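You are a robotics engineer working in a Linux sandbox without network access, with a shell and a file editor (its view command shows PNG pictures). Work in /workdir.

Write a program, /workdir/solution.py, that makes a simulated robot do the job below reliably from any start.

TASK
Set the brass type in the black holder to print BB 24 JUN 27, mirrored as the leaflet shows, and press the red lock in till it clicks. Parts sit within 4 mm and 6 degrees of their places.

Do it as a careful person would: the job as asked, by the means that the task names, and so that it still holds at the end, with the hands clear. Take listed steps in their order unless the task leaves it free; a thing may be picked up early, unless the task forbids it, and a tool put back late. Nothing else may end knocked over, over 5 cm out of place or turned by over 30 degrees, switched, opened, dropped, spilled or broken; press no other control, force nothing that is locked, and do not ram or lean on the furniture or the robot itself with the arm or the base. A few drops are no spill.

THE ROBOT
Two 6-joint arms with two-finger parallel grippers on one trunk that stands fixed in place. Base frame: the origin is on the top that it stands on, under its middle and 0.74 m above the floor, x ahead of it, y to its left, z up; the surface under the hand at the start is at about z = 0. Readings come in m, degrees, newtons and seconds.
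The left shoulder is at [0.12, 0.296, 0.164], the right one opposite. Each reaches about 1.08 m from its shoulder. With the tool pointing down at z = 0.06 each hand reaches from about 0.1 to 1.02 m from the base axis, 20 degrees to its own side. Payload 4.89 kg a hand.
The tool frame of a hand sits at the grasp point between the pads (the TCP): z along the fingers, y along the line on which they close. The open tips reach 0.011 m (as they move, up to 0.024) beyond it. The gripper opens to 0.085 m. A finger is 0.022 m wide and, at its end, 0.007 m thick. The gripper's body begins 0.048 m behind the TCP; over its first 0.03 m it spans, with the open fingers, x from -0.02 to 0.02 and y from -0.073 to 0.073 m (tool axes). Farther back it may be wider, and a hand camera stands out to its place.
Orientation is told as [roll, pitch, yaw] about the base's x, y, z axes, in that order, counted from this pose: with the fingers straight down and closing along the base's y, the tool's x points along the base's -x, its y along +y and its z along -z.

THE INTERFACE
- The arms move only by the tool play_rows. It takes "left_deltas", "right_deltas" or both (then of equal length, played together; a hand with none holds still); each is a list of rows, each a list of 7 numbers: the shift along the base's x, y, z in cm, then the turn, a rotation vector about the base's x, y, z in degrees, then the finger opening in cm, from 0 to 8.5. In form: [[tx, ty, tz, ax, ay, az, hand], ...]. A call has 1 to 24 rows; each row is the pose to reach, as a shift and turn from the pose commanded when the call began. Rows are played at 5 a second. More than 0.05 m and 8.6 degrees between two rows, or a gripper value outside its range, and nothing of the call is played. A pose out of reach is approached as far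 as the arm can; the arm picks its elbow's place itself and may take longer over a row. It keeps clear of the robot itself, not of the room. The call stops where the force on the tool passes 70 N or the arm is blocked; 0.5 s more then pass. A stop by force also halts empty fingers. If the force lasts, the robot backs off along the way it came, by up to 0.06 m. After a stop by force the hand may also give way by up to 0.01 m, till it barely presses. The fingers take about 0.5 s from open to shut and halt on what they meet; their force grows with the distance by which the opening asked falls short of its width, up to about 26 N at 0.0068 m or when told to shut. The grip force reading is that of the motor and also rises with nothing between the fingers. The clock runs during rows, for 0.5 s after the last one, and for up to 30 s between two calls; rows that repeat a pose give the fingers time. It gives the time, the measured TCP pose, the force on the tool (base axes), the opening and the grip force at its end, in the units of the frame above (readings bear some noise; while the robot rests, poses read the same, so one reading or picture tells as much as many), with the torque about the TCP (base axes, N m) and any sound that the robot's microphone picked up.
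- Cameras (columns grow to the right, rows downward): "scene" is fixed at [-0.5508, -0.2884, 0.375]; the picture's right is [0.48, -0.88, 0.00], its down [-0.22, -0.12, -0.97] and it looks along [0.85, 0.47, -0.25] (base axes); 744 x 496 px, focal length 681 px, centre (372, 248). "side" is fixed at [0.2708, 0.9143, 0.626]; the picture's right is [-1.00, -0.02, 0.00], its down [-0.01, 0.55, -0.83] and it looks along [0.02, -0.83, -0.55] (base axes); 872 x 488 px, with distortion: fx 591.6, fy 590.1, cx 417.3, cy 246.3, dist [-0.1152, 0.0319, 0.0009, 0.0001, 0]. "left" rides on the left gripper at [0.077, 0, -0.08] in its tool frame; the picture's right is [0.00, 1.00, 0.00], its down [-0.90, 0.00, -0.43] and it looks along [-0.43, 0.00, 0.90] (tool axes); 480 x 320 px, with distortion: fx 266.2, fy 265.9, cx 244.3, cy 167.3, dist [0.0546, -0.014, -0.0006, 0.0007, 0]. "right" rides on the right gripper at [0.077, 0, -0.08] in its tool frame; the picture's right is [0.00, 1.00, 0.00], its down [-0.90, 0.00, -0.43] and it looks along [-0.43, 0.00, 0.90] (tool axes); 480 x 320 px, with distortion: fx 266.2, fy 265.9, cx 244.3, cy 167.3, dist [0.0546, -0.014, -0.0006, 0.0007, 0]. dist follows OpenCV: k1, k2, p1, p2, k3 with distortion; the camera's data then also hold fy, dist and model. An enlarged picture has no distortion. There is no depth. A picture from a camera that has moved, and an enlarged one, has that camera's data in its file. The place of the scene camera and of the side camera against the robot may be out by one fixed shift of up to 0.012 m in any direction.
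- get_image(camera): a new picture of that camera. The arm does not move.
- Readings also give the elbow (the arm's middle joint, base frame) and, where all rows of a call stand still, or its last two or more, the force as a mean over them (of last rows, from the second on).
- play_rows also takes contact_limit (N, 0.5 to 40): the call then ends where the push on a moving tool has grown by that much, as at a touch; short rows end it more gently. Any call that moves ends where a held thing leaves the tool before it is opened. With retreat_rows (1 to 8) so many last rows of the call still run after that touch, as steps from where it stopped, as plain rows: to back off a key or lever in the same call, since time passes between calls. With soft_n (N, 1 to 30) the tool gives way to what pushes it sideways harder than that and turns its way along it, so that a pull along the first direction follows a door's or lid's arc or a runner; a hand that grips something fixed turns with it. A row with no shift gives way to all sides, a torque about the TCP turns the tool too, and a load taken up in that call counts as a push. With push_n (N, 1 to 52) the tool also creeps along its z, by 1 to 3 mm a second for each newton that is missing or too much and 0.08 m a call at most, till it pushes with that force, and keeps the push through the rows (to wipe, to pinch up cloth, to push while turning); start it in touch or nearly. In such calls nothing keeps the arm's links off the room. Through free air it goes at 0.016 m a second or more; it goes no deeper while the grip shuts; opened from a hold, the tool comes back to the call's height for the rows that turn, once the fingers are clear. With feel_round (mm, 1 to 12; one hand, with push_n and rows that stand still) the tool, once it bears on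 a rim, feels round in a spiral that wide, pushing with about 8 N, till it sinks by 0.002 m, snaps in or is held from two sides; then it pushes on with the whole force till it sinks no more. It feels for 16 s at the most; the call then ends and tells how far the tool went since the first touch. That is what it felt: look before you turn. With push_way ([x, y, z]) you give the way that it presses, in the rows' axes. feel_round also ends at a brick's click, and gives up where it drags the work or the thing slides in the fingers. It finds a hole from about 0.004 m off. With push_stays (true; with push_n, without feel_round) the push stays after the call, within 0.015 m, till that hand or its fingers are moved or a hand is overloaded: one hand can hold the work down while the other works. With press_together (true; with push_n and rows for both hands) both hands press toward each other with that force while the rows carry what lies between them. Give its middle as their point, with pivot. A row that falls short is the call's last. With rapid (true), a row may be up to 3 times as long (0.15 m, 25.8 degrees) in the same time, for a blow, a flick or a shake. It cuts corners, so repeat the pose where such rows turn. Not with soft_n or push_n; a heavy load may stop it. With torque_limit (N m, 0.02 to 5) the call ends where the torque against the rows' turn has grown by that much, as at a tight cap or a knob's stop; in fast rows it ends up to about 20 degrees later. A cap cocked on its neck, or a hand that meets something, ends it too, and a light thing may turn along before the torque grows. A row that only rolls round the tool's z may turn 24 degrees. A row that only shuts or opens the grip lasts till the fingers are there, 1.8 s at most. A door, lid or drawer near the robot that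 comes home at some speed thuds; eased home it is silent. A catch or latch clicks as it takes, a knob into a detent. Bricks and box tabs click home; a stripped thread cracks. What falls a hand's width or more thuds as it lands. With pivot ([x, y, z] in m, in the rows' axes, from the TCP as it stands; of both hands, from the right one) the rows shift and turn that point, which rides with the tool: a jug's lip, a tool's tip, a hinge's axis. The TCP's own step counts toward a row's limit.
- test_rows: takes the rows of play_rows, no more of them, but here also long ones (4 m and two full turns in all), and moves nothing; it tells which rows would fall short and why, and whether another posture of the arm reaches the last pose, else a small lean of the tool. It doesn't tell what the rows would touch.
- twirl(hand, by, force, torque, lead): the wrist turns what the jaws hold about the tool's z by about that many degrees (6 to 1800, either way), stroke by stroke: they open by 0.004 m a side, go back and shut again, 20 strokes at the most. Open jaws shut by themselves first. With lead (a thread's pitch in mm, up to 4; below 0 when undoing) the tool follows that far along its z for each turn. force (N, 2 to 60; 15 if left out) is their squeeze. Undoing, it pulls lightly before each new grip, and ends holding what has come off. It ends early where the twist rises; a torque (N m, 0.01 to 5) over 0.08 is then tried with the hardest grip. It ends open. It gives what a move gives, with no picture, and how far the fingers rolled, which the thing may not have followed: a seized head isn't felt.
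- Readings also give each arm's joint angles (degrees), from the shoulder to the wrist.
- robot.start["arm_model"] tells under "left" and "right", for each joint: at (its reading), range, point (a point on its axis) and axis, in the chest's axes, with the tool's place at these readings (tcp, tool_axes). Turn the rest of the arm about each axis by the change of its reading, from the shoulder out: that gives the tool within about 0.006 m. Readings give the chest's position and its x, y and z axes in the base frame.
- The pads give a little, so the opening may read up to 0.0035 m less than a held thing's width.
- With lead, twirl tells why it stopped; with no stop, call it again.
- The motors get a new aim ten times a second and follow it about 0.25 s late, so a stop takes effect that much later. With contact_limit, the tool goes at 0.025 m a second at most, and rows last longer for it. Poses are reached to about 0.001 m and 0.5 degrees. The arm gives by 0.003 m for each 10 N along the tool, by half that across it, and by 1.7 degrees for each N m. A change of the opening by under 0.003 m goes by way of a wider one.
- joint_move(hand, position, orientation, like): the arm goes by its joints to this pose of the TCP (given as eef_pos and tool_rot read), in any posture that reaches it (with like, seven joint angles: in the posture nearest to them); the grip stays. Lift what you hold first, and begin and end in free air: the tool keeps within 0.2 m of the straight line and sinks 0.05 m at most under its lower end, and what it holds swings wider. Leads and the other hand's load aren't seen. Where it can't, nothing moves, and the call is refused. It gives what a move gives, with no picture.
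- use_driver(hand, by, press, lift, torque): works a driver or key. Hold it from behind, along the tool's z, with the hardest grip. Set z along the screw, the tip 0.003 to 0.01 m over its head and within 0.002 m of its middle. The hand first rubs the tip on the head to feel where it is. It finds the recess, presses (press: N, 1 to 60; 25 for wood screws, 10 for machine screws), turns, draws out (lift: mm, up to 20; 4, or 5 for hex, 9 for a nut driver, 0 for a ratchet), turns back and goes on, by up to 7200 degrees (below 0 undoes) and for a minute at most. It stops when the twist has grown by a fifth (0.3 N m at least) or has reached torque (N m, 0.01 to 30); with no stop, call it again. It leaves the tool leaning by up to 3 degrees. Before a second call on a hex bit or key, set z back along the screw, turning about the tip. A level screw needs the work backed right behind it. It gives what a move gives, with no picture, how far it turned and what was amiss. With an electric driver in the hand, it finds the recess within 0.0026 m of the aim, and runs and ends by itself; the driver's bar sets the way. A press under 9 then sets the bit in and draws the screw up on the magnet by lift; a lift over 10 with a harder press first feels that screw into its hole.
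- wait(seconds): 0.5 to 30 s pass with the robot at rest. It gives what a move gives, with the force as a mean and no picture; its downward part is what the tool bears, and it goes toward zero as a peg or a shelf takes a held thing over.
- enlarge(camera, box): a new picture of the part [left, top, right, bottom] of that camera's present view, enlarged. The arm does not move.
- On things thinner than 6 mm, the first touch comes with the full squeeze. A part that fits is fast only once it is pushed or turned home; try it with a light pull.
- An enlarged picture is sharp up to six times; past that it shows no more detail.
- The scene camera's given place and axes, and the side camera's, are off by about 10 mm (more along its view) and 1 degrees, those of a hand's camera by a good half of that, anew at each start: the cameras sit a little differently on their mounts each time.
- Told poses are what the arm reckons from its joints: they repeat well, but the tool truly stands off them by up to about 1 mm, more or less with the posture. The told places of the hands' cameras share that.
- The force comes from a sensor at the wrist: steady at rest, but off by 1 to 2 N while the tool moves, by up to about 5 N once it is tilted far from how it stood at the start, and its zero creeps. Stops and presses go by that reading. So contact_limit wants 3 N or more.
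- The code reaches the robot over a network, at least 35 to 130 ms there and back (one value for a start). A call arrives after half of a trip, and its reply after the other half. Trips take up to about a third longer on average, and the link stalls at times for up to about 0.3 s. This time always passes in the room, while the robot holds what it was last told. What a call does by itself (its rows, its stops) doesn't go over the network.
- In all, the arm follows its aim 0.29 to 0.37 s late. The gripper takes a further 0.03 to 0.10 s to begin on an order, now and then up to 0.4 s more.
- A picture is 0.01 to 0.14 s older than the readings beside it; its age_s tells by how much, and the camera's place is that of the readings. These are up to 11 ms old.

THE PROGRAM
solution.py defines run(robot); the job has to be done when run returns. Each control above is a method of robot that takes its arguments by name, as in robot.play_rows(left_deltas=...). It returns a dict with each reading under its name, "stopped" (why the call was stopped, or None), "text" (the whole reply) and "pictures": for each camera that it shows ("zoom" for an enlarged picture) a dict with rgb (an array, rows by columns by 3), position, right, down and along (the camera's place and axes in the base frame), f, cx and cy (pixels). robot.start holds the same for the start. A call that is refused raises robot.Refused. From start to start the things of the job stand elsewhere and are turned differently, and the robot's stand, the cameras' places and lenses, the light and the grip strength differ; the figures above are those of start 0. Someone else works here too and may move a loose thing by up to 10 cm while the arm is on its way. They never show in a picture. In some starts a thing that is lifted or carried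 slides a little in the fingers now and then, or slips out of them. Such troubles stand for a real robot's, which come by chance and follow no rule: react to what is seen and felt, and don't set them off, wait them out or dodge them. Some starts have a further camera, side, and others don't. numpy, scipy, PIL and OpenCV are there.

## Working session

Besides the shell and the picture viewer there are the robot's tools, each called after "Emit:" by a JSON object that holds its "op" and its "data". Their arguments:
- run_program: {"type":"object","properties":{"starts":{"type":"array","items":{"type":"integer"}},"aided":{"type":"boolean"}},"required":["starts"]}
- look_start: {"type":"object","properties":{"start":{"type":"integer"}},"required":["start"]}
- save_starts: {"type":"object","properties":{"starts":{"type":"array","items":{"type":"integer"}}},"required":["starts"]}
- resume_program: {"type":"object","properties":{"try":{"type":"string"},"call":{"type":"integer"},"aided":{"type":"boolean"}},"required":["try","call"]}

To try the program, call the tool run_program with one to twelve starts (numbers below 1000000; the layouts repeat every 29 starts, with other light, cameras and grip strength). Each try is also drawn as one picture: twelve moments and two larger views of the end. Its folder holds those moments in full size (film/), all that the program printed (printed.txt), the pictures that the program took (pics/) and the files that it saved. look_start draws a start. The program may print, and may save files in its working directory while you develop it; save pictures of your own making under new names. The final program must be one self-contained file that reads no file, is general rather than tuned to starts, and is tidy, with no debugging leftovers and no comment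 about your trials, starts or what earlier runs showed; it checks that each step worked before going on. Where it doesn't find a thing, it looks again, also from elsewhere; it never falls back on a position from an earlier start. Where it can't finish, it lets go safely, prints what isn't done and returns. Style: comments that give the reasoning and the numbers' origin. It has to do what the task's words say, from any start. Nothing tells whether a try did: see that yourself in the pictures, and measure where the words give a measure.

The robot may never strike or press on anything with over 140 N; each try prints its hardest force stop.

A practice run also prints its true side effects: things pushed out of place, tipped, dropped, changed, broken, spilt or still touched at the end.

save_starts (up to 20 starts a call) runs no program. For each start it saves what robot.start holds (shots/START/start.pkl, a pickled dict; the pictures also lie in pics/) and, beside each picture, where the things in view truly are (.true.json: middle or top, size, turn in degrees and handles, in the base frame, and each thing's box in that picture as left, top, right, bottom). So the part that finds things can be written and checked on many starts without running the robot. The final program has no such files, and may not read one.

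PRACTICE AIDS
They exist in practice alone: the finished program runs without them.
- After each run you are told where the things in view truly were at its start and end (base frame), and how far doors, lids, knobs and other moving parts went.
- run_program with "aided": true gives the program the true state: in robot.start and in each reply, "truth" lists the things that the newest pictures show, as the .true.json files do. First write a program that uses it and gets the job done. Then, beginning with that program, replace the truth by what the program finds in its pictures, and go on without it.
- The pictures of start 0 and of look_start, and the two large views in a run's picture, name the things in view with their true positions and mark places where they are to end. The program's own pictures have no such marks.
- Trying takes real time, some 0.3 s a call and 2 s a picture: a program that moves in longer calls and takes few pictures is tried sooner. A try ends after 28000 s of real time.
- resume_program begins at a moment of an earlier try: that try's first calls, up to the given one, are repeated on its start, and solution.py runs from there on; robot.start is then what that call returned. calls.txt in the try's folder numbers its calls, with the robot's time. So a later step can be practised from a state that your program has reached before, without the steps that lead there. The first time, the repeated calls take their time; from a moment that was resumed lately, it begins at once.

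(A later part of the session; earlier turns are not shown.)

```bash
cd /workdir; cat src/2_view.py
```

```text
# ---------------------------------------------------------------------------------------
# Pictures and edge fitting
# ---------------------------------------------------------------------------------------

def camera_pose(picture):
    axes = np.stack([picture["right"], picture["down"], picture["along"]], axis=1)
    return pose_of(picture["position"], Rotation.from_matrix(axes).as_rotvec())


def paint(image, pixels, value=1):
    """Fill the convex hull of these pixel positions, to a sixteenth of a pixel."""
    fine = np.clip(np.asarray(pixels) * 16, -1e6, 1e6).round().astype(np.int32)
    cv2.fillConvexPoly(image, cv2.convexHull(fine), value, shift=4)
    return image


class Camera:
    """A hand camera: its told mount on the tool, and what calibration adds to that."""

    def __init__(self, picture, tool):
        self.mount = inverse(tool) @ camera_pose(picture)
        self.f, self.centre = picture["f"], np.array([picture["cx"], picture["cy"]])
        self.size = np.array(picture["rgb"].shape[1::-1])
        self.error = np.zeros(6)
        self.balance = np.ones(3)

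    def learn_colour_cast(self, rgb):
        """The brighter half of a wide view is nearly all bare table, which is grey."""
        light = rgb.mean(axis=2)
        table = np.median(rgb[(light >= np.median(light)) & (light < 245)], axis=0)
        if np.isfinite(table).all():
            self.balance = table.mean() / np.maximum(table, 1)


class View:
    """An enlarged, and so undistorted, picture from a hand camera."""

    def __init__(self, picture, camera, opening):
        self.rgb = picture["rgb"]
        self.f = picture["f"]
        self.centre = np.array([picture["cx"], picture["cy"]]) - 0.5
        self.camera, self.opening = camera, opening
        self.told = camera_pose(picture)
        self.tool = self.told @ inverse(camera.mount)

    @property
    def eye(self):
        return nudged(self.told, self.camera.error)

    @property
    def colour(self):
        return (self.rgb * self.camera.balance).astype(np.float32)

    def project(self, points, eye=None):
        seen = apply(inverse(self.eye if eye is None else eye), points)
        return seen[..., :2] / np.maximum(seen[..., 2:], 0.01) * self.f + self.centre

    def ground(self, pixels, z):
        """Where the rays through these pixels meet the level z."""
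        eye, flat = self.eye, (np.asarray(pixels, float) - self.centre) / self.f
        rays = flat @ eye[:3, :2].T + eye[:3, 2]
        return eye[:3, 3] + rays * (z - eye[2, 3]) / np.minimum(rays[..., 2:], -0.05)

    @property
    def light(self):
        """Brightness without blue, in which brass stands out best from its black strokes."""
        return self.colour[..., :2].mean(axis=2)

    def pixel_size(self, points):
        return np.linalg.norm(points - self.eye[:3, 3], axis=-1) / self.f

    def sight(self, point):
        """The direction from a point to the camera."""
        way = self.eye[:3, 3] - point
        return way / np.linalg.norm(way)

    def blank(self):
        return np.zeros(self.rgb.shape[:2], np.uint8)

    def silhouette(self, pose, size):
        return paint(self.blank(), self.project(apply(pose, corners(size))))

    def fingers(self):
        """The pixels that the camera's own fingers and their links may cover."""
        mask = self.blank()
        for finger in finger_sections(self.opening, 1.5 * MM):
            for pair in pairwise(finger):
                paint(mask, self.project(apply(self.tool, np.vstack(pair))))
        return mask

    def shows(self, points):
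        """Whether all these points lie in the picture and clear of the fingers."""
        cols, rows = self.project(points).round().astype(int).T
        inside = (cols >= 0) & (rows >= 0) & (cols < self.rgb.shape[1]) & (rows < self.rgb.shape[0])
        return bool(inside.all() and not self.fingers()[rows, cols].any())

    def flatten(self, image, pose, half, step):
        """The image as it lies on a pose's x-y plane: x runs with the columns, y with the rows."""
        cols, rows = np.round(np.asarray(half) / step).astype(int)
        to_plane = [[step, 0, -cols * step], [0, step, -rows * step], [0, 0, 0], [0, 0, 1]]
        lens = [[self.f, 0, self.centre[0]], [0, self.f, self.centre[1]], [0, 0, 1]]
        warp = lens @ (inverse(self.eye) @ pose)[:3] @ to_plane
        return cv2.warpPerspective(image, warp, (2 * cols + 1, 2 * rows + 1),
                                   flags=cv2.INTER_LINEAR | cv2.WARP_INVERSE_MAP)


def grid(half, step):
    """The x and y of each pixel of a flattened image."""
    counts = np.round(np.asarray(half) / step).astype(int)
    return np.stack(np.meshgrid(*[np.arange(-n, n + 1) * step for n in counts]), axis=-1)


# How a model edge shows: as a mix of red, green and blue that grows outwards across it.
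# With ANY, it shows as a change of colour in whatever direction.
DARK, RED, BRASS, ANY = (0.5, 0.5, 0.0), (-1.0, 0.5, 0.5), (0.25, -1.0, 0.75), (0.0, 0.0, 0.0)


def edge(start, end, inner, mix, spacing):
    """Samples along a straight edge, as rows of point, direction, inner point and mix."""
    length = np.linalg.norm(end - start)
    shares = np.linspace(0.12, 0.88, max(3, int(length / spacing)))
    return np.array([[*(start + share * (end - start)), *(end - start) / length, *inner, *mix]
                     for share in shares])


def box_edges(size, middle, eye, contour_mix, crease_mix, spacing):
    """The edges of a box that show from eye."""
    half, found = np.asarray(size) / 2, []
    for axis, a, b in product(range(3), (-1, 1), (-1, 1)):
        i, j = (axis + 1) % 3, (axis + 2) % 3
        facing = int(a * (eye - middle)[i] > half[i]) + int(b * (eye - middle)[j] > half[j])
        mix = (None, contour_mix, crease_mix)[facing]
        if mix is not None:
            ends = np.tile(middle, (2, 1)).astype(float)
            ends[:, [i, j]] += a * half[i], b * half[j]
            ends[:, axis] += -half[axis], half[axis]
            found.append(edge(*ends, middle, mix, spacing))
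    return np.vstack(found)


def holder_edges(eye):
    """The block against the plate, the red marks, the label and the screws' sockets."""
    middle = np.array([0, 0, (RIM + PLATE_TOP) / 2])
    found = [box_edges([*2 * BLOCK, RIM - PLATE_TOP], middle, eye, DARK, None, 4 * MM)]
    for box, z, mix, spacing in [(MARKS[0], MARK_TOP, RED, MM), (MARKS[1], MARK_TOP, RED, MM),
                                 (LABEL, PLATE_TOP, ANY, 4 * MM)]:
        ring = outline(box, z)
        found += [edge(ring[i - 1], ring[i], ring.mean(axis=0), mix, spacing) for i in range(4)]
    for screw, angle in product(SCREWS, np.arange(12) * 30 * DEG):
        out = np.array([np.cos(angle), np.sin(angle), 0])
        found.append([*(screw + 1.7 * MM * out), -out[1], out[0], 0, *screw, *DARK])
    return np.vstack(found)


@lru_cache(None)
def draw_glyphs(kind, step, margin=0.0):
    """A slug's face, less a margin: 1 on the strokes, 0 on brass."""
    points = grid(SIZE[kind][:2] / 2 - margin, step)
    nearest = np.full(points.shape[:2], np.inf)
    for index, letter in enumerate(kind):
        shift = ((len(kind) - 1) / 2 - index) * LETTER_PITCH
        for stroke in FONT[letter]:
            line = (np.array(stroke) + [shift, 0]) * FONT_UNIT
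            for a, b in zip(line, line[1:]):
                share = np.clip((points - a) @ (b - a) / ((b - a) @ (b - a)), 0, 1)
                gap = np.linalg.norm(points - a - share[..., None] * (b - a), axis=-1)
                nearest = np.minimum(nearest, gap)
    return np.clip((STROKE / 2 - nearest) / step + 0.5, 0, 1).astype(np.float32)


@lru_cache(None)
def glyph_contour(kind):
    """Points about 1 mm apart round the strokes, and the outward normals there."""
    step = 0.1 * MM
    face = ndimage.gaussian_filter(draw_glyphs(kind, step), 1.5)
    rings = cv2.findContours((face > 0.5).astype(np.uint8), cv2.RETR_LIST,
                             cv2.CHAIN_APPROX_NONE)[0]
    pixels = np.vstack([ring[::9, 0] for ring in rings])
    at = tuple(pixels.T[::-1])
    slope = np.stack([g[at] for g in np.gradient(face)[::-1]], axis=1)
    steepness = np.linalg.norm(slope, axis=1, keepdims=True)
    normals = -slope / steepness
    exact = pixels + normals * (face[at][:, None] - 0.5) / steepness
    return (exact - (np.array(face.shape[::-1]) - 1) / 2) * step, normals


def glyph_edges(kind, eye):
    """A stroke's flank is black too, so on the eye's side the edge lies at its foot."""
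    points, normals = glyph_contour(kind)
    if eye[2] < SIZE[kind][2] / 2:
        return np.empty((0, 12))
    facing = np.sum((eye[:2] - points) * normals, axis=1) > 0
    z, flat = SIZE[kind][2] / 2 - RELIEF * facing, np.zeros(len(points))
    return np.column_stack([points, z, -normals[:, 1], normals[:, 0], flat,
                            points - normals * MM, z, np.tile(DARK, (len(points), 1))])


def part_edges(kind, eye):
    body = box_edges(body_size(kind), body_middle(kind), eye, RED if kind == LOCK else BRASS, ANY, MM)
    return body if kind == LOCK else np.vstack([body, glyph_edges(kind, eye)])


class Matches:
    """Where a model's edges really lie in a view, sought within reach of a guessed pose."""

    def __init__(self, view, pose, model, reach, hidden):
        edges = model(apply(inverse(pose), view.eye[:3, 3]))
        at, ahead, inner = (view.project(apply(pose, points)) for points in
                            (edges[:, :3], edges[:, :3] + MM * edges[:, 3:6], edges[:, 6:9]))
        along = (ahead - at) / np.linalg.norm(ahead - at, axis=1, keepdims=True)
        across = along[:, ::-1] * [1, -1]
        across *= np.where(np.sum((at - inner) * across, axis=1) < 0, -1, 1)[:, None]
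        scale = view.pixel_size(apply(pose, edges[:, :3]))
        span = max(2.0, reach / np.median(scale)) if len(edges) else 2.0

        # Colour profiles across each edge, in half pixels, each the mean of three lines.
        steps = np.arange(-int(2 * span) - 6, int(2 * span) + 7) / 2
        lines = (at[:, None] + steps[:, None] * across[:, None]).astype(np.float32)
        colour = view.colour
        profiles = np.mean([cv2.remap(colour, lines + (shift * along[:, None]).astype(np.float32),
                                      None, cv2.INTER_LINEAR) for shift in (-1, 0, 1)], axis=0)
        slopes = 2 * ndimage.gaussian_filter1d(profiles, 2.0, axis=1, order=1)
        mix = edges[:, None, 9:]
        strength = np.where(mix.any(axis=2), np.sum(slopes * mix, axis=2),
                            np.linalg.norm(slopes, axis=2) / np.sqrt(3))

        # The strongest step wins, with a lean to the nearer one.
        peaks = (strength >= np.roll(strength, 1, 1)) & (strength >= np.roll(strength, -1, 1))
        favour = np.where(np.abs(steps) <= span, 1 - 0.5 * (steps / span) ** 2, 0)
        best = np.clip(np.argmax(strength * peaks * favour, axis=1), 1, len(steps) - 2)
        before, top, after = (strength[np.arange(len(best)), best + i] for i in (-1, 0, 1))
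        fraction = 0.25 * (before - after) / np.minimum(before - 2 * top + after, -1e-6)
        offset = steps[best] + np.clip(fraction, -0.25, 0.25)

        shown = cv2.remap(1 - hidden, lines[:, [len(steps) // 2]], None, cv2.INTER_NEAREST) > 0
        inside = np.all((lines[:, [0, -1]] > 1) & (lines[:, [0, -1]] < view.camera.size - 2),
                        axis=(1, 2))
        visible = inside & shown[:, 0]
        good = visible & (top > 1.5) & (np.abs(steps[best]) <= span)   # 1.5: above the grain
        self.view, self.sought = view, int(visible.sum())
        self.points, self.across, self.scale = edges[good, :3], across[good], scale[good]
        self.found = (at + offset[:, None] * across)[good]

    def misfit(self, pose, eye=None):
        """For each edge sample, how far the model at this pose lies from it."""
        miss = self.view.project(apply(pose, self.points), eye) - self.found
        return np.sum(miss * self.across, axis=1) * self.scale

    def agreement(self, pose):
        """The share of the edges in sight that fit to within 0.3 mm or one pixel."""
        fits = np.abs(self.misfit(pose)) < np.maximum(0.3 * MM, self.scale)
        return fits.sum() / max(self.sought, 20)


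def solve(misfit, spread, tolerance, start=None):
    """The step that fits best, where each of its numbers is expected within its spread.

    Edges that miss by much more than the tolerance count less and less (Cauchy weights),
    since shadows, glints and other things also make edges.
    """
    spread = np.asarray(spread, float)
    units = np.zeros(len(spread)) if start is None else start / spread
    for _ in range(6):
        miss = misfit(units * spread)
        slopes = np.stack([(misfit((units + 0.01 * axis) * spread) - miss) / 0.01
                           for axis in np.eye(len(spread))], axis=1)
        weights = 1 / (tolerance ** 2 + miss ** 2) / 4   # neighbouring samples err alike
        units -= np.linalg.solve(slopes.T @ (slopes * weights[:, None]) + np.eye(len(spread)),
                                 slopes.T @ (miss * weights) + units)
    return units * spread


def fit(view, guess, model, spread, reaches, hidden):
    """Refine a pose on its edges. Gives the pose and the share of edges that agree."""
    step = np.zeros(6)
    for reach in reaches:
        matches = Matches(view, nudged(guess, step), model, reach, hidden)
        step = solve(lambda s: matches.misfit(nudged(guess, s)), spread, reach / 5, step)
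    pose = nudged(guess, step)
    return pose, matches.agreement(pose)
```

```bash
cd /workdir; cat src/3_find.py
```

```text
# ---------------------------------------------------------------------------------------
# Finding the things
# ---------------------------------------------------------------------------------------

@dataclass(eq=False)
class Part:
    kind: str
    pose: np.ndarray


def sketch(half, step, patches):
    """A template of rectangles, each given as middle x, y, width, height in mm and value."""
    points = grid(half, step) / MM
    template = np.zeros(points.shape[:2], np.float32)
    for x, y, width, height, value in patches:
        template[np.all(np.abs(points - [x, y]) <= [width / 2, height / 2], axis=2)] = value
    return cv2.GaussianBlur(template, (0, 0), 0.8)


def best_match(view, image, frames, reach, step, templates, allowed):
    """Slide each template over each frame's plane, with its middle on allowed pixels.

    Gives the best normalised correlation, that template's name and its pose.
    """
    best = (0.0, None, None)
    span = np.full(2, round(reach / step))
    for frame in frames:
        gate = view.flatten(allowed, frame, span * step, step)
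        for name, template in templates.items():
            half = span + np.array(template.shape[::-1]) // 2
            patch = view.flatten(image, frame, half * step, step)
            scores = cv2.matchTemplate(patch, template, cv2.TM_CCOEFF_NORMED)
            _, score, _, at = cv2.minMaxLoc(scores * gate)
            if score > best[0]:
                shift = (at - span) * step
                best = (score, name, frame @ pose_of((*shift, 0)))
    return best


def find_holder(view, near=None):
    """The empty holder's pose as this view shows it, or None."""
    step, height = 2 * MM, (RIM + PLATE_TOP) / 2
    template = sketch((0.110, 0.038), step, [(0, 0, *2 * BLOCK / MM, -1)])
    if near is None:
        middle, reach = view.ground(view.camera.size * [0.5, 0.35], height), 0.3
        frames = [level(*middle, yaw) for yaw in np.arange(0, 180, 5) * DEG]
    else:
        frames, reach = [level(*near[:2, 3], height, yaw_of(near))], 0.04
    light = np.log(view.light + 20)   # so that a brown tray is not taken for black
    score, _, found = best_match(view, light, frames, reach, step, {"block": template},
                                 1 - view.fingers())
    if score < 0.6:
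        return None
    # The block alone is the same both ways round; the marks and the label tell them apart.
    fits = [fit(view, found @ level(0, 0, -height, turn), holder_edges,
                [0.01, 0.01, 0.01, 0.02, 0.02, 0.05], [5 * MM, 3 * MM, 2 * MM, MM], view.fingers())
            for turn in (0, np.pi)]
    pose, agreement = max(fits, key=lambda result: result[1])
    whole = view.shows(apply(pose, outline([-BLOCK, BLOCK], RIM)))
    return pose if whole and agreement > 0.5 else None


def calibrate(views, sightings):
    """Find the camera's error on its mount, and the holder, from several views of it.

    Gives the holder's pose and the share of its edges that agree in all the views.
    """
    camera, first = views[0].camera, level(*sightings[0][:2, 3], 0, yaw_of(sightings[0]))
    # Twice the told errors of a mount; the holder lies flat on the table.
    spread = [0.012] * 3 + [1.2 * DEG] * 3 + [0.02, 0.02, 0.3 * MM, 0.002, 0.002, 0.05]
    poses, step = sightings, None
    for reach in (MM, 1.5 * MM, MM):
        matches = [Matches(view, pose, holder_edges, reach, view.fingers())
                   for view, pose in zip(views, poses)]

        def misfit(s):
            return np.concatenate([m.misfit(nudged(first, s[6:]), nudged(m.view.told, s[:6]))
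                                   for m in matches])

        for tolerance in (3 * MM, 0.3 * MM):
            step = solve(misfit, spread, tolerance, step)
        camera.error = step[:6]
        poses = [nudged(first, step[6:])] * len(views)
    holder = level(*poses[0][:2, 3], 0, yaw_of(poses[0]))
    return holder, np.mean([np.mean(np.abs(m.misfit(poses[0])) < 0.8 * MM) for m in matches])


def leaflet_print(step):
    """How dark the leaflet's numbers and drawings are, in mm from the sheet's middle."""
    patches = [(-35, 140, 330, 20, 0.4),                                      # the title
               (-160, 58, 68, 24, 1), (80, -74, 68, 24, 1), (160, -80, 72, 28, 1)]   # holders
    for number in range(8):
        x, y = number % 5 * 80 - 160, 133 * (number < 5) - 150
        patches.append((x - 32, y + 132, 13, 22, 1))                          # the step's number
        if number:
            patches += [(x, y + 48, 78, 40, 0.6), (x, y + 72, 16, 26, 1.2),   # its drawing
                        (x + 25, y + 132, 15, 22, 1.2)]                       # its part
    return sketch((0.21, 0.15), step, patches)


def find_leaflet(views):
    """The leaflet's pose: the plane on which the views look most like its print. Or None."""
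    step = 4 * MM

    def detail(image, size):
        return cv2.GaussianBlur(image, (0, 0), size / 6) - cv2.GaussianBlur(image, (0, 0), size)

    template = detail(leaflet_print(step), 4)
    # Brass, red and black are all dark in blue.
    images = [np.clip(detail(-np.log(view.colour[..., 2] + 20), 9), -0.5, 0.5)
              * (1 - cv2.dilate(view.fingers(), np.ones((15, 15)))) for view in views]

    def sheet(x, y, yaw, half_width):
        plane = level(x, y, 0, yaw) @ pose_of(turn=(LEAFLET_SLOPE, 0, 0)) @ pose_of((0, 0.15, 0))
        return sum(view.flatten(image, plane, (half_width, 0.15), step)
                   for view, image in zip(views, images))

    def likeness(place, half_width=0.21, method=cv2.TM_CCOEFF_NORMED):
        return cv2.matchTemplate(sheet(*place, half_width), template, method)[0]

    # It faces the robot, to within 40 degrees; the sideways shift comes out of the matching.
    places = list(product(np.arange(0.3, 0.7, 0.008), [0], np.arange(-130, -49, 4) * DEG))
    scores = np.array([likeness(place, 0.65, cv2.TM_CCORR) for place in places])
    index, column = np.unravel_index(scores.argmax(), scores.shape)
    x, y, yaw = places[index]
    shift = (column - scores.shape[1] // 2) * step
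    rough = np.array([x + shift * np.cos(yaw), y + shift * np.sin(yaw), yaw])
    simplex = np.vstack([rough, rough + np.diag([0.004, 0.004, 0.03])])
    best = minimize(lambda place: -likeness(place)[0], rough, method="Nelder-Mead",
                    options={"initial_simplex": simplex, "xatol": 0.0005})
    return level(*best.x[:2], 0, best.x[2]) if -best.fun > 0.45 else None


def tint(view, kind):
    """A mask of what has this part's colour. The brown trays lie between red and brass in hue."""
    red, green, blue = cv2.GaussianBlur(view.colour, (0, 0), 0.8).transpose(2, 0, 1)
    yellow, ruddy = green - blue, red - green
    if kind == LOCK:   # its sides mirror the table, and pale to a fifth of their redness
        mask = (ruddy > 0.15 * red + 5) & (yellow < 0.28 * ruddy)
    else:
        mask = (yellow > 0.11 * green + 6) & (yellow > 1.3 * ruddy) & (red > 0.9 * green)
    return mask.astype(np.uint8)


def bare_table(view):
    """A mask of what is light and grey."""
    light, colour = view.light, view.colour
    grey = np.abs(colour[..., 0] - colour[..., 2]) < 0.15 * light
    return (grey & (light > 0.5 * np.percentile(light, 75))).astype(np.uint8)


def widened(view, mask, margin):
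    """The mask grown by about this much on the table."""
    pixels = margin * view.f / view.eye[2, 3]
    return (cv2.distanceTransform(1 - mask, cv2.DIST_L2, 3) <= max(pixels, 1)).astype(np.uint8)


def blobs(view, mask, least=100 * MM ** 2):
    """The mask's patches, largest first: each as its outline on the table and its own mask.

    The least area is under a quarter of the smallest face of a part.
    """
    rings = cv2.findContours(widened(view, mask, MM), cv2.RETR_EXTERNAL, cv2.CHAIN_APPROX_SIMPLE)[0]
    found = []
    for ring in sorted(rings, key=cv2.contourArea, reverse=True):
        blob = paint(view.blank(), ring[:, 0])
        points = view.ground(cv2.convexHull(ring)[:, 0], 0.02)
        if np.count_nonzero(blob & mask) * view.pixel_size(points).mean() ** 2 >= least:
            found.append((points, blob))
    return found


GLYPH_LEVEL = pose_of((0, 0, 13 * MM - RELIEF / 2))   # in a slug: halfway up its strokes


def match_glyph(view, kinds, poses, reach, allowed):
    """The slug that fits best when slid about from these poses: its score, kind and pose."""
    step = 0.6 * MM
    templates = {kind: -cv2.GaussianBlur(draw_glyphs(kind, step, MM), (0, 0), 1) for kind in kinds}
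    image = cv2.GaussianBlur(view.light, (0, 0), 0.4 * step / view.pixel_size(poses[0][:3, 3]))
    frames = [pose @ GLYPH_LEVEL for pose in poses]
    score, kind, frame = best_match(view, image, frames, reach, step, templates, allowed)
    return score, kind, kind and frame @ inverse(GLYPH_LEVEL)


def ribs(view, pose):
    """How much the lock's top repeats itself, as its four ribs do at 6 mm: 1 at the most."""
    step = 0.1 * MM
    top = view.flatten(np.log(view.colour[..., 0] + 10), pose @ pose_of((0, 0, SIZE[LOCK][2] / 2)),
                       (6 * MM, 12 * MM), step)
    profile = ndimage.gaussian_laplace(np.median(top, axis=1), 2.5)   # brings out thin lines
    periods = np.corrcoef(profile[:-1].reshape(4, -1)[:, 8:-8])
    return np.nan_to_num(periods[np.triu_indices(4, 1)].mean())


def fit_part(view, kind, guess, spread, hidden):
    """Refine a part's pose. Gives it and the share of its edges that agree."""
    return fit(view, guess, partial(part_edges, kind), spread,
               [2 * MM, 1.4 * MM, 0.8 * MM, 0.6 * MM], hidden)


def lying(pose):
    """The spread of a part that lies still: it may shift, but turn only about the vertical."""
    return np.r_[[4 * MM] * 3, 0.3 * DEG + 5 * DEG * pose[2, :3] ** 2]


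def fit_outlines(views, masks, kind, starts, tilt):
    """Fit a part's body to its patches of colour in some views, from each of these poses.

    Compares how far both reach in each of 24 directions. Gives misses and poses, best first.
    """
    directions = np.array([(np.cos(a), np.sin(a)) for a in np.arange(0, 360, 15) * DEG]).T
    body = corners(body_size(kind)) + body_middle(kind)
    extents = [(np.argwhere(mask)[:, ::-1] @ directions).max(axis=0) for mask in masks]
    eyes, scales = [view.eye for view in views], [view.pixel_size(starts[0][:3, 3]) for view in views]

    def misfit(start, step):
        points = apply(nudged(start, step), body)
        return np.concatenate([((view.project(points, eye) @ directions).max(axis=0) - extent) * scale
                               for view, eye, extent, scale in zip(views, eyes, extents, scales)])

    fits = []
    for start in starts:
        up, step = start[2, :3] ** 2, None
        spread = np.r_[0.02 * (1 - up) + (3 * MM + 0.05 * tilt) * up, tilt + 30 * DEG * up]
        for tolerance in (5 * MM, 0.6 * MM):
            step = solve(partial(misfit, start), spread, tolerance, step)
        # Something may hide a corner, but no colour may lie outside the body.
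        miss = misfit(start, step)
        fits.append((np.where(miss > 0, np.minimum(miss, 2 * MM), -miss).mean(), nudged(start, step)))
    return sorted(fits, key=lambda result: result[0])


def patch_at(view, kind, spot, hidden):
    """The mask of the patch of this part's colour that lies at the spot, or None."""
    mask = tint(view, kind) & (1 - hidden)
    mask = cv2.morphologyEx(mask, cv2.MORPH_OPEN, np.ones((3, 3), np.uint8))   # without glints
    near = [(np.linalg.norm((points.mean(axis=0) - spot)[:2]), blob & mask)
            for points, blob in blobs(view, mask)]
    distance, patch = min(near, key=lambda item: item[0], default=(np.inf, None))
    return patch if distance < 0.04 else None


def find_slugs(view, hidden, floor):
    """The upright slugs in an enlarged view; floor gives the level under a point."""
    found, mask = [], tint(view, SLUGS[0]) & (1 - hidden)
    while patches := blobs(view, mask):
        points, explained = patches[0]
        middle, reach = points.mean(axis=0), min(np.ptp(points, axis=0).max() / 2 + 0.01, 0.06)
        poses = [level(*middle[:2], floor(middle) + 13 * MM, yaw) for yaw in np.arange(0, 360, 6) * DEG]
        score, kind, pose = match_glyph(view, SLUGS, poses, reach,
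                                        widened(view, explained, 4 * MM) & (1 - hidden))
        if score > 0.72:   # the right glyph scores about 0.9, the likest wrong one up to 0.7
            pose, agreement = fit_part(view, kind, pose, lying(pose), hidden)
            cover = widened(view, view.silhouette(pose, SIZE[kind]), 2 * MM)
            if agreement > 0.45 and (cover & explained & mask).any():
                found.append(Part(kind, pose))
                explained = cover
        mask &= 1 - explained
    return found


def find_lock(view, spot, hidden, floor):
    """A list with the lock, if it stands upright at the spot."""
    patch = patch_at(view, LOCK, spot, hidden)
    if patch is None:
        return []
    middle = view.ground(np.argwhere(patch).mean(axis=0)[::-1], floor(spot) + SIZE[LOCK][2] / 2)
    starts = [level(*middle, yaw) for yaw in np.arange(0, 180, 30) * DEG]
    miss, pose = fit_outlines([view], [patch], LOCK, starts, 0.3 * DEG)[0]
    pose, agreement = fit_part(view, LOCK, pose, lying(pose), hidden)
    dbg("  lock", round(miss / MM, 2), round(agreement, 2))  # DEV
    return [Part(LOCK, pose)] if miss < 1.5 * MM and agreement > 0.5 and ribs(view, pose) > 0.5 else []


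def find_fallen(views, hidden, kind, spot):
    """A part that lies at the spot on any face, or leans, from views all round it.

    Gives by how much its outline misses and the part; or None.
    """
    seen = [(view, patch) for view, mask in zip(views, hidden)
            if (patch := patch_at(view, kind, spot, mask)) is not None]
    if len(seen) < 2:
        return None
    views, patches = zip(*seen)
    starts = [level(*spot, yaw) @ face for face in FACES[:3] for yaw in np.arange(0, 180, 45) * DEG]
    fits = fit_outlines(views, patches, kind, starts, 20 * DEG)
    dbg("  fallen", kind, len(views), [round(miss / MM, 2) for miss, _ in fits])  # DEV
    least = fits[0][0]
    if least > 1.2 * MM:
        return None
    # The outline is the same after a half turn about any axis of the body.
    middle = pose_of(body_middle(kind))
    flips = [middle @ pose_of(turn=turn) @ inverse(middle) for turn in np.pi * np.eye(4, 3)]
    poses = [pose @ flip for miss, pose in fits if miss < least + 0.2 * MM for flip in flips]

    def facing(view, pose):
        return view.sight(pose[:3, 3]) @ pose[:3, 2]

    def evidence(view, pose):
        if facing(view, pose) < 0.35:
            return 0.0
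        if kind == LOCK:
            return ribs(view, pose)
        return match_glyph(view, [kind], [pose], 2 * MM, 1 - view.blank())[0]

    # The top is where the glyph or the ribs show; failing that, where no view could see it.
    scores = [max(evidence(view, pose) for view in views) for pose in poses]
    dbg("  evidence", np.round(scores[:8], 2).tolist(), round(max(scores), 2))  # DEV
    if max(scores) > 0.55:
        pose = poses[np.argmax(scores)]
    else:
        pose = min(poses, key=lambda pose: max(facing(view, pose) for view in views))
    # What seems to lean by under 6 degrees lies flat.
    flat = level(*pose[:3, 3], yaw_of(pose @ inverse(resting_face(pose)))) @ resting_face(pose)
    return least, Part(kind, flat if between(flat, pose)[1] < 6 * DEG else pose)


def slide_onto_colour(view, kind, guess, reach):
    """The guess, shifted on its level to where it covers most of its colour; and that share."""
    span = int(reach / view.pixel_size(guess[:3, 3]))
    shape = view.silhouette(guess, SIZE[kind]).astype(np.float32)
    covered = cv2.matchTemplate(np.pad(tint(view, kind), span).astype(np.float32), shape, cv2.TM_CCORR)
    _, most, _, at = cv2.minMaxLoc(covered)
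    middle = view.ground(view.project(guess[:3, 3]) + at - span, guess[2, 3])
    return pose_of(middle - guess[:3, 3]) @ guess, most / max(shape.sum(), 1)


def refind(view, kind, guess, spread, reach):
    """A part's pose near the guess, or None where the view doesn't show it there."""
    REC.note("refind", kind, guess, spread, reach)  # DEV
    if kind != LOCK and is_upright(guess):
        poses = [guess @ level(0, 0, 0, turn * spread[5]) for turn in (0, -1, 1)]
        score, found, pose = match_glyph(view, SLUGS, poses, reach, 1 - view.blank())
    else:
        (pose, score), found = slide_onto_colour(view, kind, guess, reach), kind
    if score < 0.6 or found != kind:
        dbg("  refind", kind, "score", round(score, 2), found)  # DEV
        return None
    pose, agreement = fit_part(view, kind, pose, spread, view.blank())
    dbg("  refind", kind, round(score, 2), round(agreement, 2), fmt(inverse(guess) @ pose))  # DEV
    return pose if agreement > 0.3 else None
```

```bash
cd /workdir; cat src/4_arm.py src/5_bench.py
```

```text
# ---------------------------------------------------------------------------------------
# An arm
# ---------------------------------------------------------------------------------------

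ROW_SHIFT, ROW_TURN = 0.04, 8 * DEG     # a little under the most that one row may do
ROWS_A_CALL = 20                        # keeps the turn of a call under half a round
CARRY = 0.095                           # TCP height: a held part clears the set slugs by 1 cm
HIGH = 0.34                             # TCP height: the fingers clear the leaflet by 5 cm
WIDE = 0.085                            # fully open, the fingers hide least of the picture
DOWN = np.diag([-1.0, 1.0, -1.0, 1.0])  # the tool's axes at roll, pitch and yaw zero
WRIST, WRIST_OFFSET = 0.242, 0.134      # arm model: behind the TCP, beside the arm's plane


class Trouble(Exception):
    """A step did not work and may be tried again; the text says what was seen or felt."""


class Lost(Exception):
    """The job cannot go on."""


def tool_at(position, yaw=0.0, pitch=0.0, roll=0.0):
    turn = Rotation.from_euler("xyz", [roll, pitch, yaw]).as_rotvec()
    return pose_of(position, turn) @ DOWN


@lru_cache(None)
def hand_balls(opening):
    """The hand in tool axes: points on the fingers, then the camera, palm and wrist."""
    points = [np.linspace(left, right, 5) for finger in finger_sections(opening)
              for pair in pairwise(finger) for section in np.linspace(*pair, 3)
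              for left, right in (section[[0, 2]], section[[1, 3]])]
    balls = [(0.082, 0, -0.088, 0.027), (0.05, 0, -0.1, 0.015), (0, 0, -WRIST, 0.062)]
    balls += [(0, 0, z, 0.044) for z in (-0.11, -0.14, -0.17, -0.2)]
    return np.vstack([np.pad(np.vstack(points), [(0, 0), (0, 1)]), balls])


class Arm:
    """One arm with its gripper and its camera."""

    def __init__(self, robot, name):
        self.robot, self.name, self.reading = robot, name, robot.start
        self.side = 1 if name == "left" else -1
        self.foot = np.array(robot.start["arm_model"][name]["point"][0][:2])
        self.parking = tool_at((0.38, self.side * 0.56, HIGH + 0.02))   # leaves the other all the table
        self.camera = Camera(robot.start["pictures"][name], self.pose)
        # Rows count from the commanded pose. Joint friction leaves the measured pose some
        # 0.3 mm off it, so the commanded one is kept here.
        self.aim, self.grip = self.pose, WIDE
        self.load = None      # what the hand holds: a Part with its pose in tool axes
        self.holder = None    # the holder's pose; the two arms differ on it by a millimetre or two
        self.heard_click = False

    @property
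    def pose(self):
        roll, pitch, yaw = np.array(self.reading[self.name + "_tool_rot"]) * DEG
        return tool_at(self.reading[self.name + "_eef_pos"], yaw, pitch, roll)

    @property
    def opening(self):
        return round(self.reading[self.name + "_opening"], 3)

    @property  # DEV
    def force(self):  # DEV
        return np.array(self.reading[self.name + "_wrist_force"])  # DEV
  # DEV
    def heading(self, pose):
        """The yaw at which the last joint would stand in the middle of its range."""
        x, y = apply(pose, (0, 0, -WRIST))[:2] - self.foot
        return np.arctan2(y, x) + self.side * np.arcsin(min(WRIST_OFFSET / np.hypot(x, y), 1))

    def coordinates(self, pose):
        """Position, yaw, pitch and roll, with the yaw counted as the last joint winds."""
        roll, pitch, yaw = Rotation.from_matrix((pose @ DOWN)[:3, :3]).as_euler("xyz")
        heading = self.heading(pose)
        return np.array([*pose[:3, 3], heading + wrap(yaw - heading), pitch, roll])

    def path(self, way, shift=ROW_SHIFT, turn=ROW_TURN):
        """Poses in even steps along a way, without its first one."""
        poses = []
        for a, b in pairwise(map(self.coordinates, way)):
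            turned = np.hypot(b[3] - a[3], b[4] - a[4]) + abs(b[5] - a[5])
            count = int(np.ceil(max(np.linalg.norm((b - a)[:3]) / shift, turned / turn)))
            poses += [tool_at(c[:3], *c[3:]) for c in np.linspace(a, b, count + 1)[1:]]
        return poses or [way[-1]]

    def hull(self, pose, opening):
        """Balls, as rows of x, y, z and radius, that take in the hand and the wrist."""
        heading = self.heading(pose)
        across = np.array([-np.sin(heading), np.cos(heading), 0])
        back = np.cross(across, pose[:3, 2])
        knuckle = apply(pose, (0, 0, -WRIST)) + 0.1 * back / np.linalg.norm(back)
        hand = hand_balls(opening)
        return np.vstack([np.column_stack([apply(pose, hand[:, :3]), hand[:, 3]]),
                          [*knuckle, 0.06], [*(knuckle + self.side * 0.127 * across), 0.06]])

    def rows(self, poses):
        rows, last = [], np.zeros(3)
        for pose in poses:
            # Past half a round, the turn has to be told the long way.
            short = turn_of(pose @ inverse(self.aim))
            long = short * (1 - 2 * np.pi / max(np.linalg.norm(short), 1e-9))
            last = min(short, long, key=lambda turn: np.linalg.norm(turn - last))
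            rows.append([*(pose - self.aim)[:3, 3] * 100, *last / DEG, self.grip * 100])
        return {self.name + "_deltas": np.array(rows).tolist()}

    def reaches(self, way):
        """Whether the arm can follow this way from where it is without meeting the robot."""
        poses = self.path([self.aim, *way], shift=0.5, turn=50 * DEG)
        if any(abs(self.coordinates(pose)[3] - self.heading(pose)) > 168 * DEG for pose in way):
            return False   # the last joint ends at 175 degrees
        try:
            return "every row is in reach" in self.robot.test_rows(**self.rows(poses))["text"]
        except self.robot.Refused:
            return False

    def play(self, poses, **options):
        """Pass through these poses, a row each. Says whether the last one was reached."""
        for first in range(0, len(poses), ROWS_A_CALL):
            batch = poses[first:first + ROWS_A_CALL]
            self.reading = self.robot.play_rows(**self.rows(batch), **options)
            self.heard_click |= bool(re.search(r"heard.*(snap|click)", self.reading["text"]))
            stopped = bool(self.reading["stopped"])
            way, self.aim = (batch[-1] - self.aim)[:3, 3], batch[-1].copy()
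            if stopped and way.any():   # the commanded pose is then as far along as the tool got
                self.aim[:3, 3] += way * (way @ (self.pose - self.aim)[:3, 3]) / (way @ way)
            shift, turn = between(self.aim, self.pose)
            astray = shift > 2 * MM or turn > 1.5 * DEG
            # A tenth of each small miss is taken over, so that the kept pose cannot drift.
            off = inverse(self.aim) @ self.pose
            self.aim = self.pose if astray else nudged(self.aim, 0.1 * np.r_[off[:3, 3], turn_of(off)])
            if self.load and self.opening < 10 * MM:
                kind, self.load = self.load.kind, None
                raise Trouble(f"{kind} slipped out of the fingers")
            if stopped or astray:
                return False
        return True

    def move(self, *way):
        """Follow a way through free air; more gently with a part in the hand."""
        if not self.play(self.path([self.aim, *way], 0.025 if self.load else ROW_SHIFT)):
            raise Trouble(f"the {self.name} arm stopped short: {self.reading['stopped']}")

    def feel(self, goal, shift, force=4.0):
        """Move to the goal unless something is touched. Says whether the goal was reached."""
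        return self.play(self.path([self.aim, goal], shift), contact_limit=force)

        if opening != self.grip:
            self.grip = opening
            self.play([self.aim] * 4)   # the fingers may take 0.4 s to begin and 0.5 s to move

    def look(self, points=None):
        """A picture of all that the camera sees, or enlarged round these points."""
        camera, size = self.camera, self.camera.size
        middle, zoom = size / 2, 1.0
        if points is not None:
            seen = apply(inverse(nudged(self.pose @ camera.mount, camera.error)), points)
            pixels = seen[:, :2] / np.maximum(seen[:, 2:], 0.01) * camera.f + camera.centre
            low, high = np.clip([pixels.min(axis=0), pixels.max(axis=0)], 0, size)
            middle = (low + high) / 2
            zoom = np.clip(np.min(size / np.maximum(high - low, 1)), 1, 6)
        corner = np.clip(middle - size / zoom / 2, 0, size - size / zoom)
        box = [*corner, *np.minimum(corner + size / zoom, size)]
        picture = self.robot.enlarge(camera=self.name, box=list(map(float, box)))["pictures"]["zoom"]
        if points is None:
            camera.learn_colour_cast(picture["rgb"])
        return View(picture, camera, self.opening)


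# ---------------------------------------------------------------------------------------
# What is known of the table, and ways over it
# ---------------------------------------------------------------------------------------

# The robot's camera mast with its foot and bracket. The robot's own checks leave the
# hand cameras out, so it is kept clear of here.
MAST = [(pose_of((0, 0, 0.043)), (0.092, 0.092, 0.086)),
        (pose_of((-0.026, 0, 0.095)), (0.19, 0.056, 0.022)),
        (pose_of((-0.06, 0, 0.45)), (0.16, 0.04, 0.7))]

# A map of the table before the robot: its middle, half sizes and cell size.
MAP = level(0.32, 0, 0, 0), (0.22, 0.36), 5 * MM


def above(tool, height=CARRY):
    return raised(tool, max(0, height - tool[2, 3]))


def face_down(tool):
    """The most upright way to set a part down from this grip, leaning 50 degrees at most."""
    return next(face for face in FACES if (face @ tool)[2, 2] < -np.cos(51 * DEG))


def rolls_needed(face):
    """The quarter turns that stand a part up from this face."""
    return round(1 - face[2, 2])


@dataclass
class Grip:
    tool: np.ndarray   # in the part's frame
    width: float
    lean: float
    regrips: int       # how often the part has to be put down before it can go into the pocket

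    @property
    def opening(self):
        return round(self.width + 9 * MM, 3)   # parts may stand as little as 16 mm apart


def grips(part):
    """All the ways to take a part as it lies.

    Leaning grips reach parts near the robot. A part that is taken with a lean of 45
    degrees and put down with the opposite lean has been rolled onto its next face.
    """
    face = resting_face(part.pose)
    size = np.abs(face[:3, :3]) @ SIZE[part.kind]
    for lean, quarter in product(np.array([0, 15, -15, 30, -30, 45, -45, 60, -60]) * DEG, range(4)):
        length, width = size[quarter % 2], size[1 - quarter % 2]
        # The tips go 12.5 mm deep, which keeps them above the rims of the pocket and of the
        # trays. Their lower corner stays 3.5 mm off the ground, also after a roll.
        up = max(size[2] - 12.5 * MM, (3.5 + 11 * abs(np.sin(lean))) * MM) - size[2] / 2
        aside = max(length - 12.5 * MM, (3.5 + 11 * np.cos(lean)) * MM) - length / 2
        aside *= np.sign(lean) * (abs(lean) > 40 * DEG)
        # The pocket needs a grip from straight above and across the 28 mm, in which the
        # 22 mm wide fingers do not overlap the part that was set before.
        plain = face is FACES[0] and lean == 0 and quarter % 2 == 0
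        along = max(0, 11.5 * MM - size[0] / 2) * plain
        tool = (inverse(face) @ level(along, 0, up, quarter * 90 * DEG) @ tool_at((aside, 0, 0), 0, lean)
                @ pose_of((0, 0, -tip_reach(width))))
        yield Grip(tool, width, abs(lean), 0 if plain else 1 + rolls_needed(face_down(tool)))


class Bench:
    """The things on the table, as last seen."""

    def __init__(self):
        self.holder = self.leaflet = None
        self.loose, self.placed = [], []   # placed: the row so far
        self.bare = np.zeros(grid(*MAP[1:]).shape[:2], np.uint8)

    @property
    def parts(self):
        return self.loose + self.placed

    @property
    def missing(self):
        """The kinds of which the row needs more than are known."""
        known = [part.kind for part in self.parts]
        return [kind for kind in SIZE if known.count(kind) < ROW.count(kind)]

    def note(self, part):
        """Take in a sighting. It replaces what stood there, or the oldest of its kind."""
        self.loose = [other for other in self.loose if between(other.pose, part.pose)[0] > 12 * MM]
        self.loose.append(part)
        alike = [other for other in self.parts if other.kind == part.kind]
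        if len(alike) > max(1, ROW.count(part.kind)):
            self.loose.remove(alike[0])

    def in_holder(self, point):
        """A point's place along the holder, or None if it is not over the black block."""
        local = apply(inverse(self.holder), point)
        return local[0] if np.all(np.abs(local[:2]) < BLOCK) else None

    def floor(self, point):
        """The level under a point: the pocket's floor, else between table and tray floor."""
        return TRAY_FLOOR / 2 if self.in_holder(point) is None else FLOOR

    def hidden(self, view, parts):
        """The pixels that the fingers, the leaflet or these parts take up."""
        width, depth, height = LEAFLET
        section = [(0, 0), (height / np.tan(LEAFLET_SLOPE), height), (depth, 0)]
        leaflet = [(x, y, z) for x in (-width / 2, width / 2) for y, z in section]
        mask = paint(view.fingers(), view.project(apply(self.leaflet, leaflet)))
        for part in parts:
            mask |= view.silhouette(part.pose, SIZE[part.kind] + 3 * MM)
        return mask

    def explained(self, view, parts):
        """The hidden pixels and those of the holder's red marks."""
        mask = self.hidden(view, parts)
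        for mark in MARKS:
            ring = outline(mark + [[-2 * MM], [2 * MM]], MARK_TOP)
            paint(mask, view.project(apply(self.holder, ring)))
        return mask

    def clearance(self, balls, ignore=None):
        """The least distance of these balls from what stands on the table, but for one part."""
        points, radii = balls[:, :3], balls[:, 3]
        # The leaflet and the mast are known to some 4 mm, the rest to a millimetre.
        x, y, z = apply(inverse(self.leaflet), points).T
        front = z * np.cos(LEAFLET_SLOPE) - y * np.sin(LEAFLET_SLOPE)
        leaflet = np.max([front, np.abs(x) - LEAFLET[0] / 2, y - LEAFLET[1], z - LEAFLET[2]], axis=0)
        gaps = [leaflet - 4 * MM] + [box_distance(points, *box) - 4 * MM for box in MAST]
        block = box_distance(points, self.holder, (*2 * BLOCK, 2 * MARK_TOP))
        pocket = box_distance(points, raised(self.holder, FLOOR + 0.1), (*2 * POCKET, 0.2))
        plate = self.holder @ pose_of((*PLATE.mean(axis=0), 0))
        gaps += [np.maximum(block, -pocket),
                 box_distance(points, plate, (*np.ptp(PLATE, axis=0), 2 * SCREWS[0, 2]))]
        gaps += [box_distance(points, part.pose, SIZE[part.kind])
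                 for part in self.parts if part is not ignore]
        return np.min(np.array(gaps) - radii)

    def room(self, arm, way, opening, ignore=None, load=None):
        """The clearance of a hand along a way, with its load if that is given."""
        balls = []
        for pose in arm.path(way, shift=0.012):
            balls.append(arm.hull(pose, opening))
            if load is not None:
                balls.append(np.pad(apply(pose @ load.pose, corners(SIZE[load.kind])), [(0, 0), (0, 1)]))
        balls = np.vstack(balls)
        return min(self.clearance(balls, ignore), np.min(balls[:, 2] - balls[:, 3]))

    def route(self, arm, goal, then=()):
        """The lowest clear way to the goal, from which the arm can go on as told; or None.

        It leads straight there, or turns the hand over the holder, where there is most room.
        """
        def room(way):
            return self.room(arm, way, arm.grip or arm.opening, load=arm.load)

        margin = min(2 * MM, room([above(arm.aim)]) - 0.2 * MM)   # a tight spot may be left
        if room([goal]) < margin:
            return None
        for height in (CARRY, 0.2, HIGH):
            up, down = above(arm.aim, height), above(goal, height)
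            middle = [pose_of((*(self.holder - pose)[:2, 3], 0)) @ pose for pose in (up, down)]
            for way in ([up, down, goal], [up, *middle, down, goal], [up, middle[1], down, goal]):
                if room(way) > margin and arm.reaches([*way, *then]):
                    return way
        return None

    def free_spots(self, near):
        """Places on the bare table with room for a part and the fingers, the best first."""
        middle, half, step = MAP
        points = apply(middle, np.pad(grid(half, step), [(0, 0), (0, 0), (0, 1)]))[::4, ::4]
        bare = cv2.distanceTransform(np.pad(self.bare, 1), cv2.DIST_L2, 3)[1:-1, 1:-1] * step
        room = 0.034   # the longest slug needs 26 mm round its middle
        spots = [point for point in points[bare[::4, ::4] > room]
                 if self.clearance(np.array([[*point[:2], 0, 0]])) > room]
        # Near the holder both arms reach straight down.
        return sorted(spots, key=lambda point: np.linalg.norm(point[:2] - self.holder[:2, 3])
                      + 0.3 * np.linalg.norm(point[:2] - near[:2, 3]))
```

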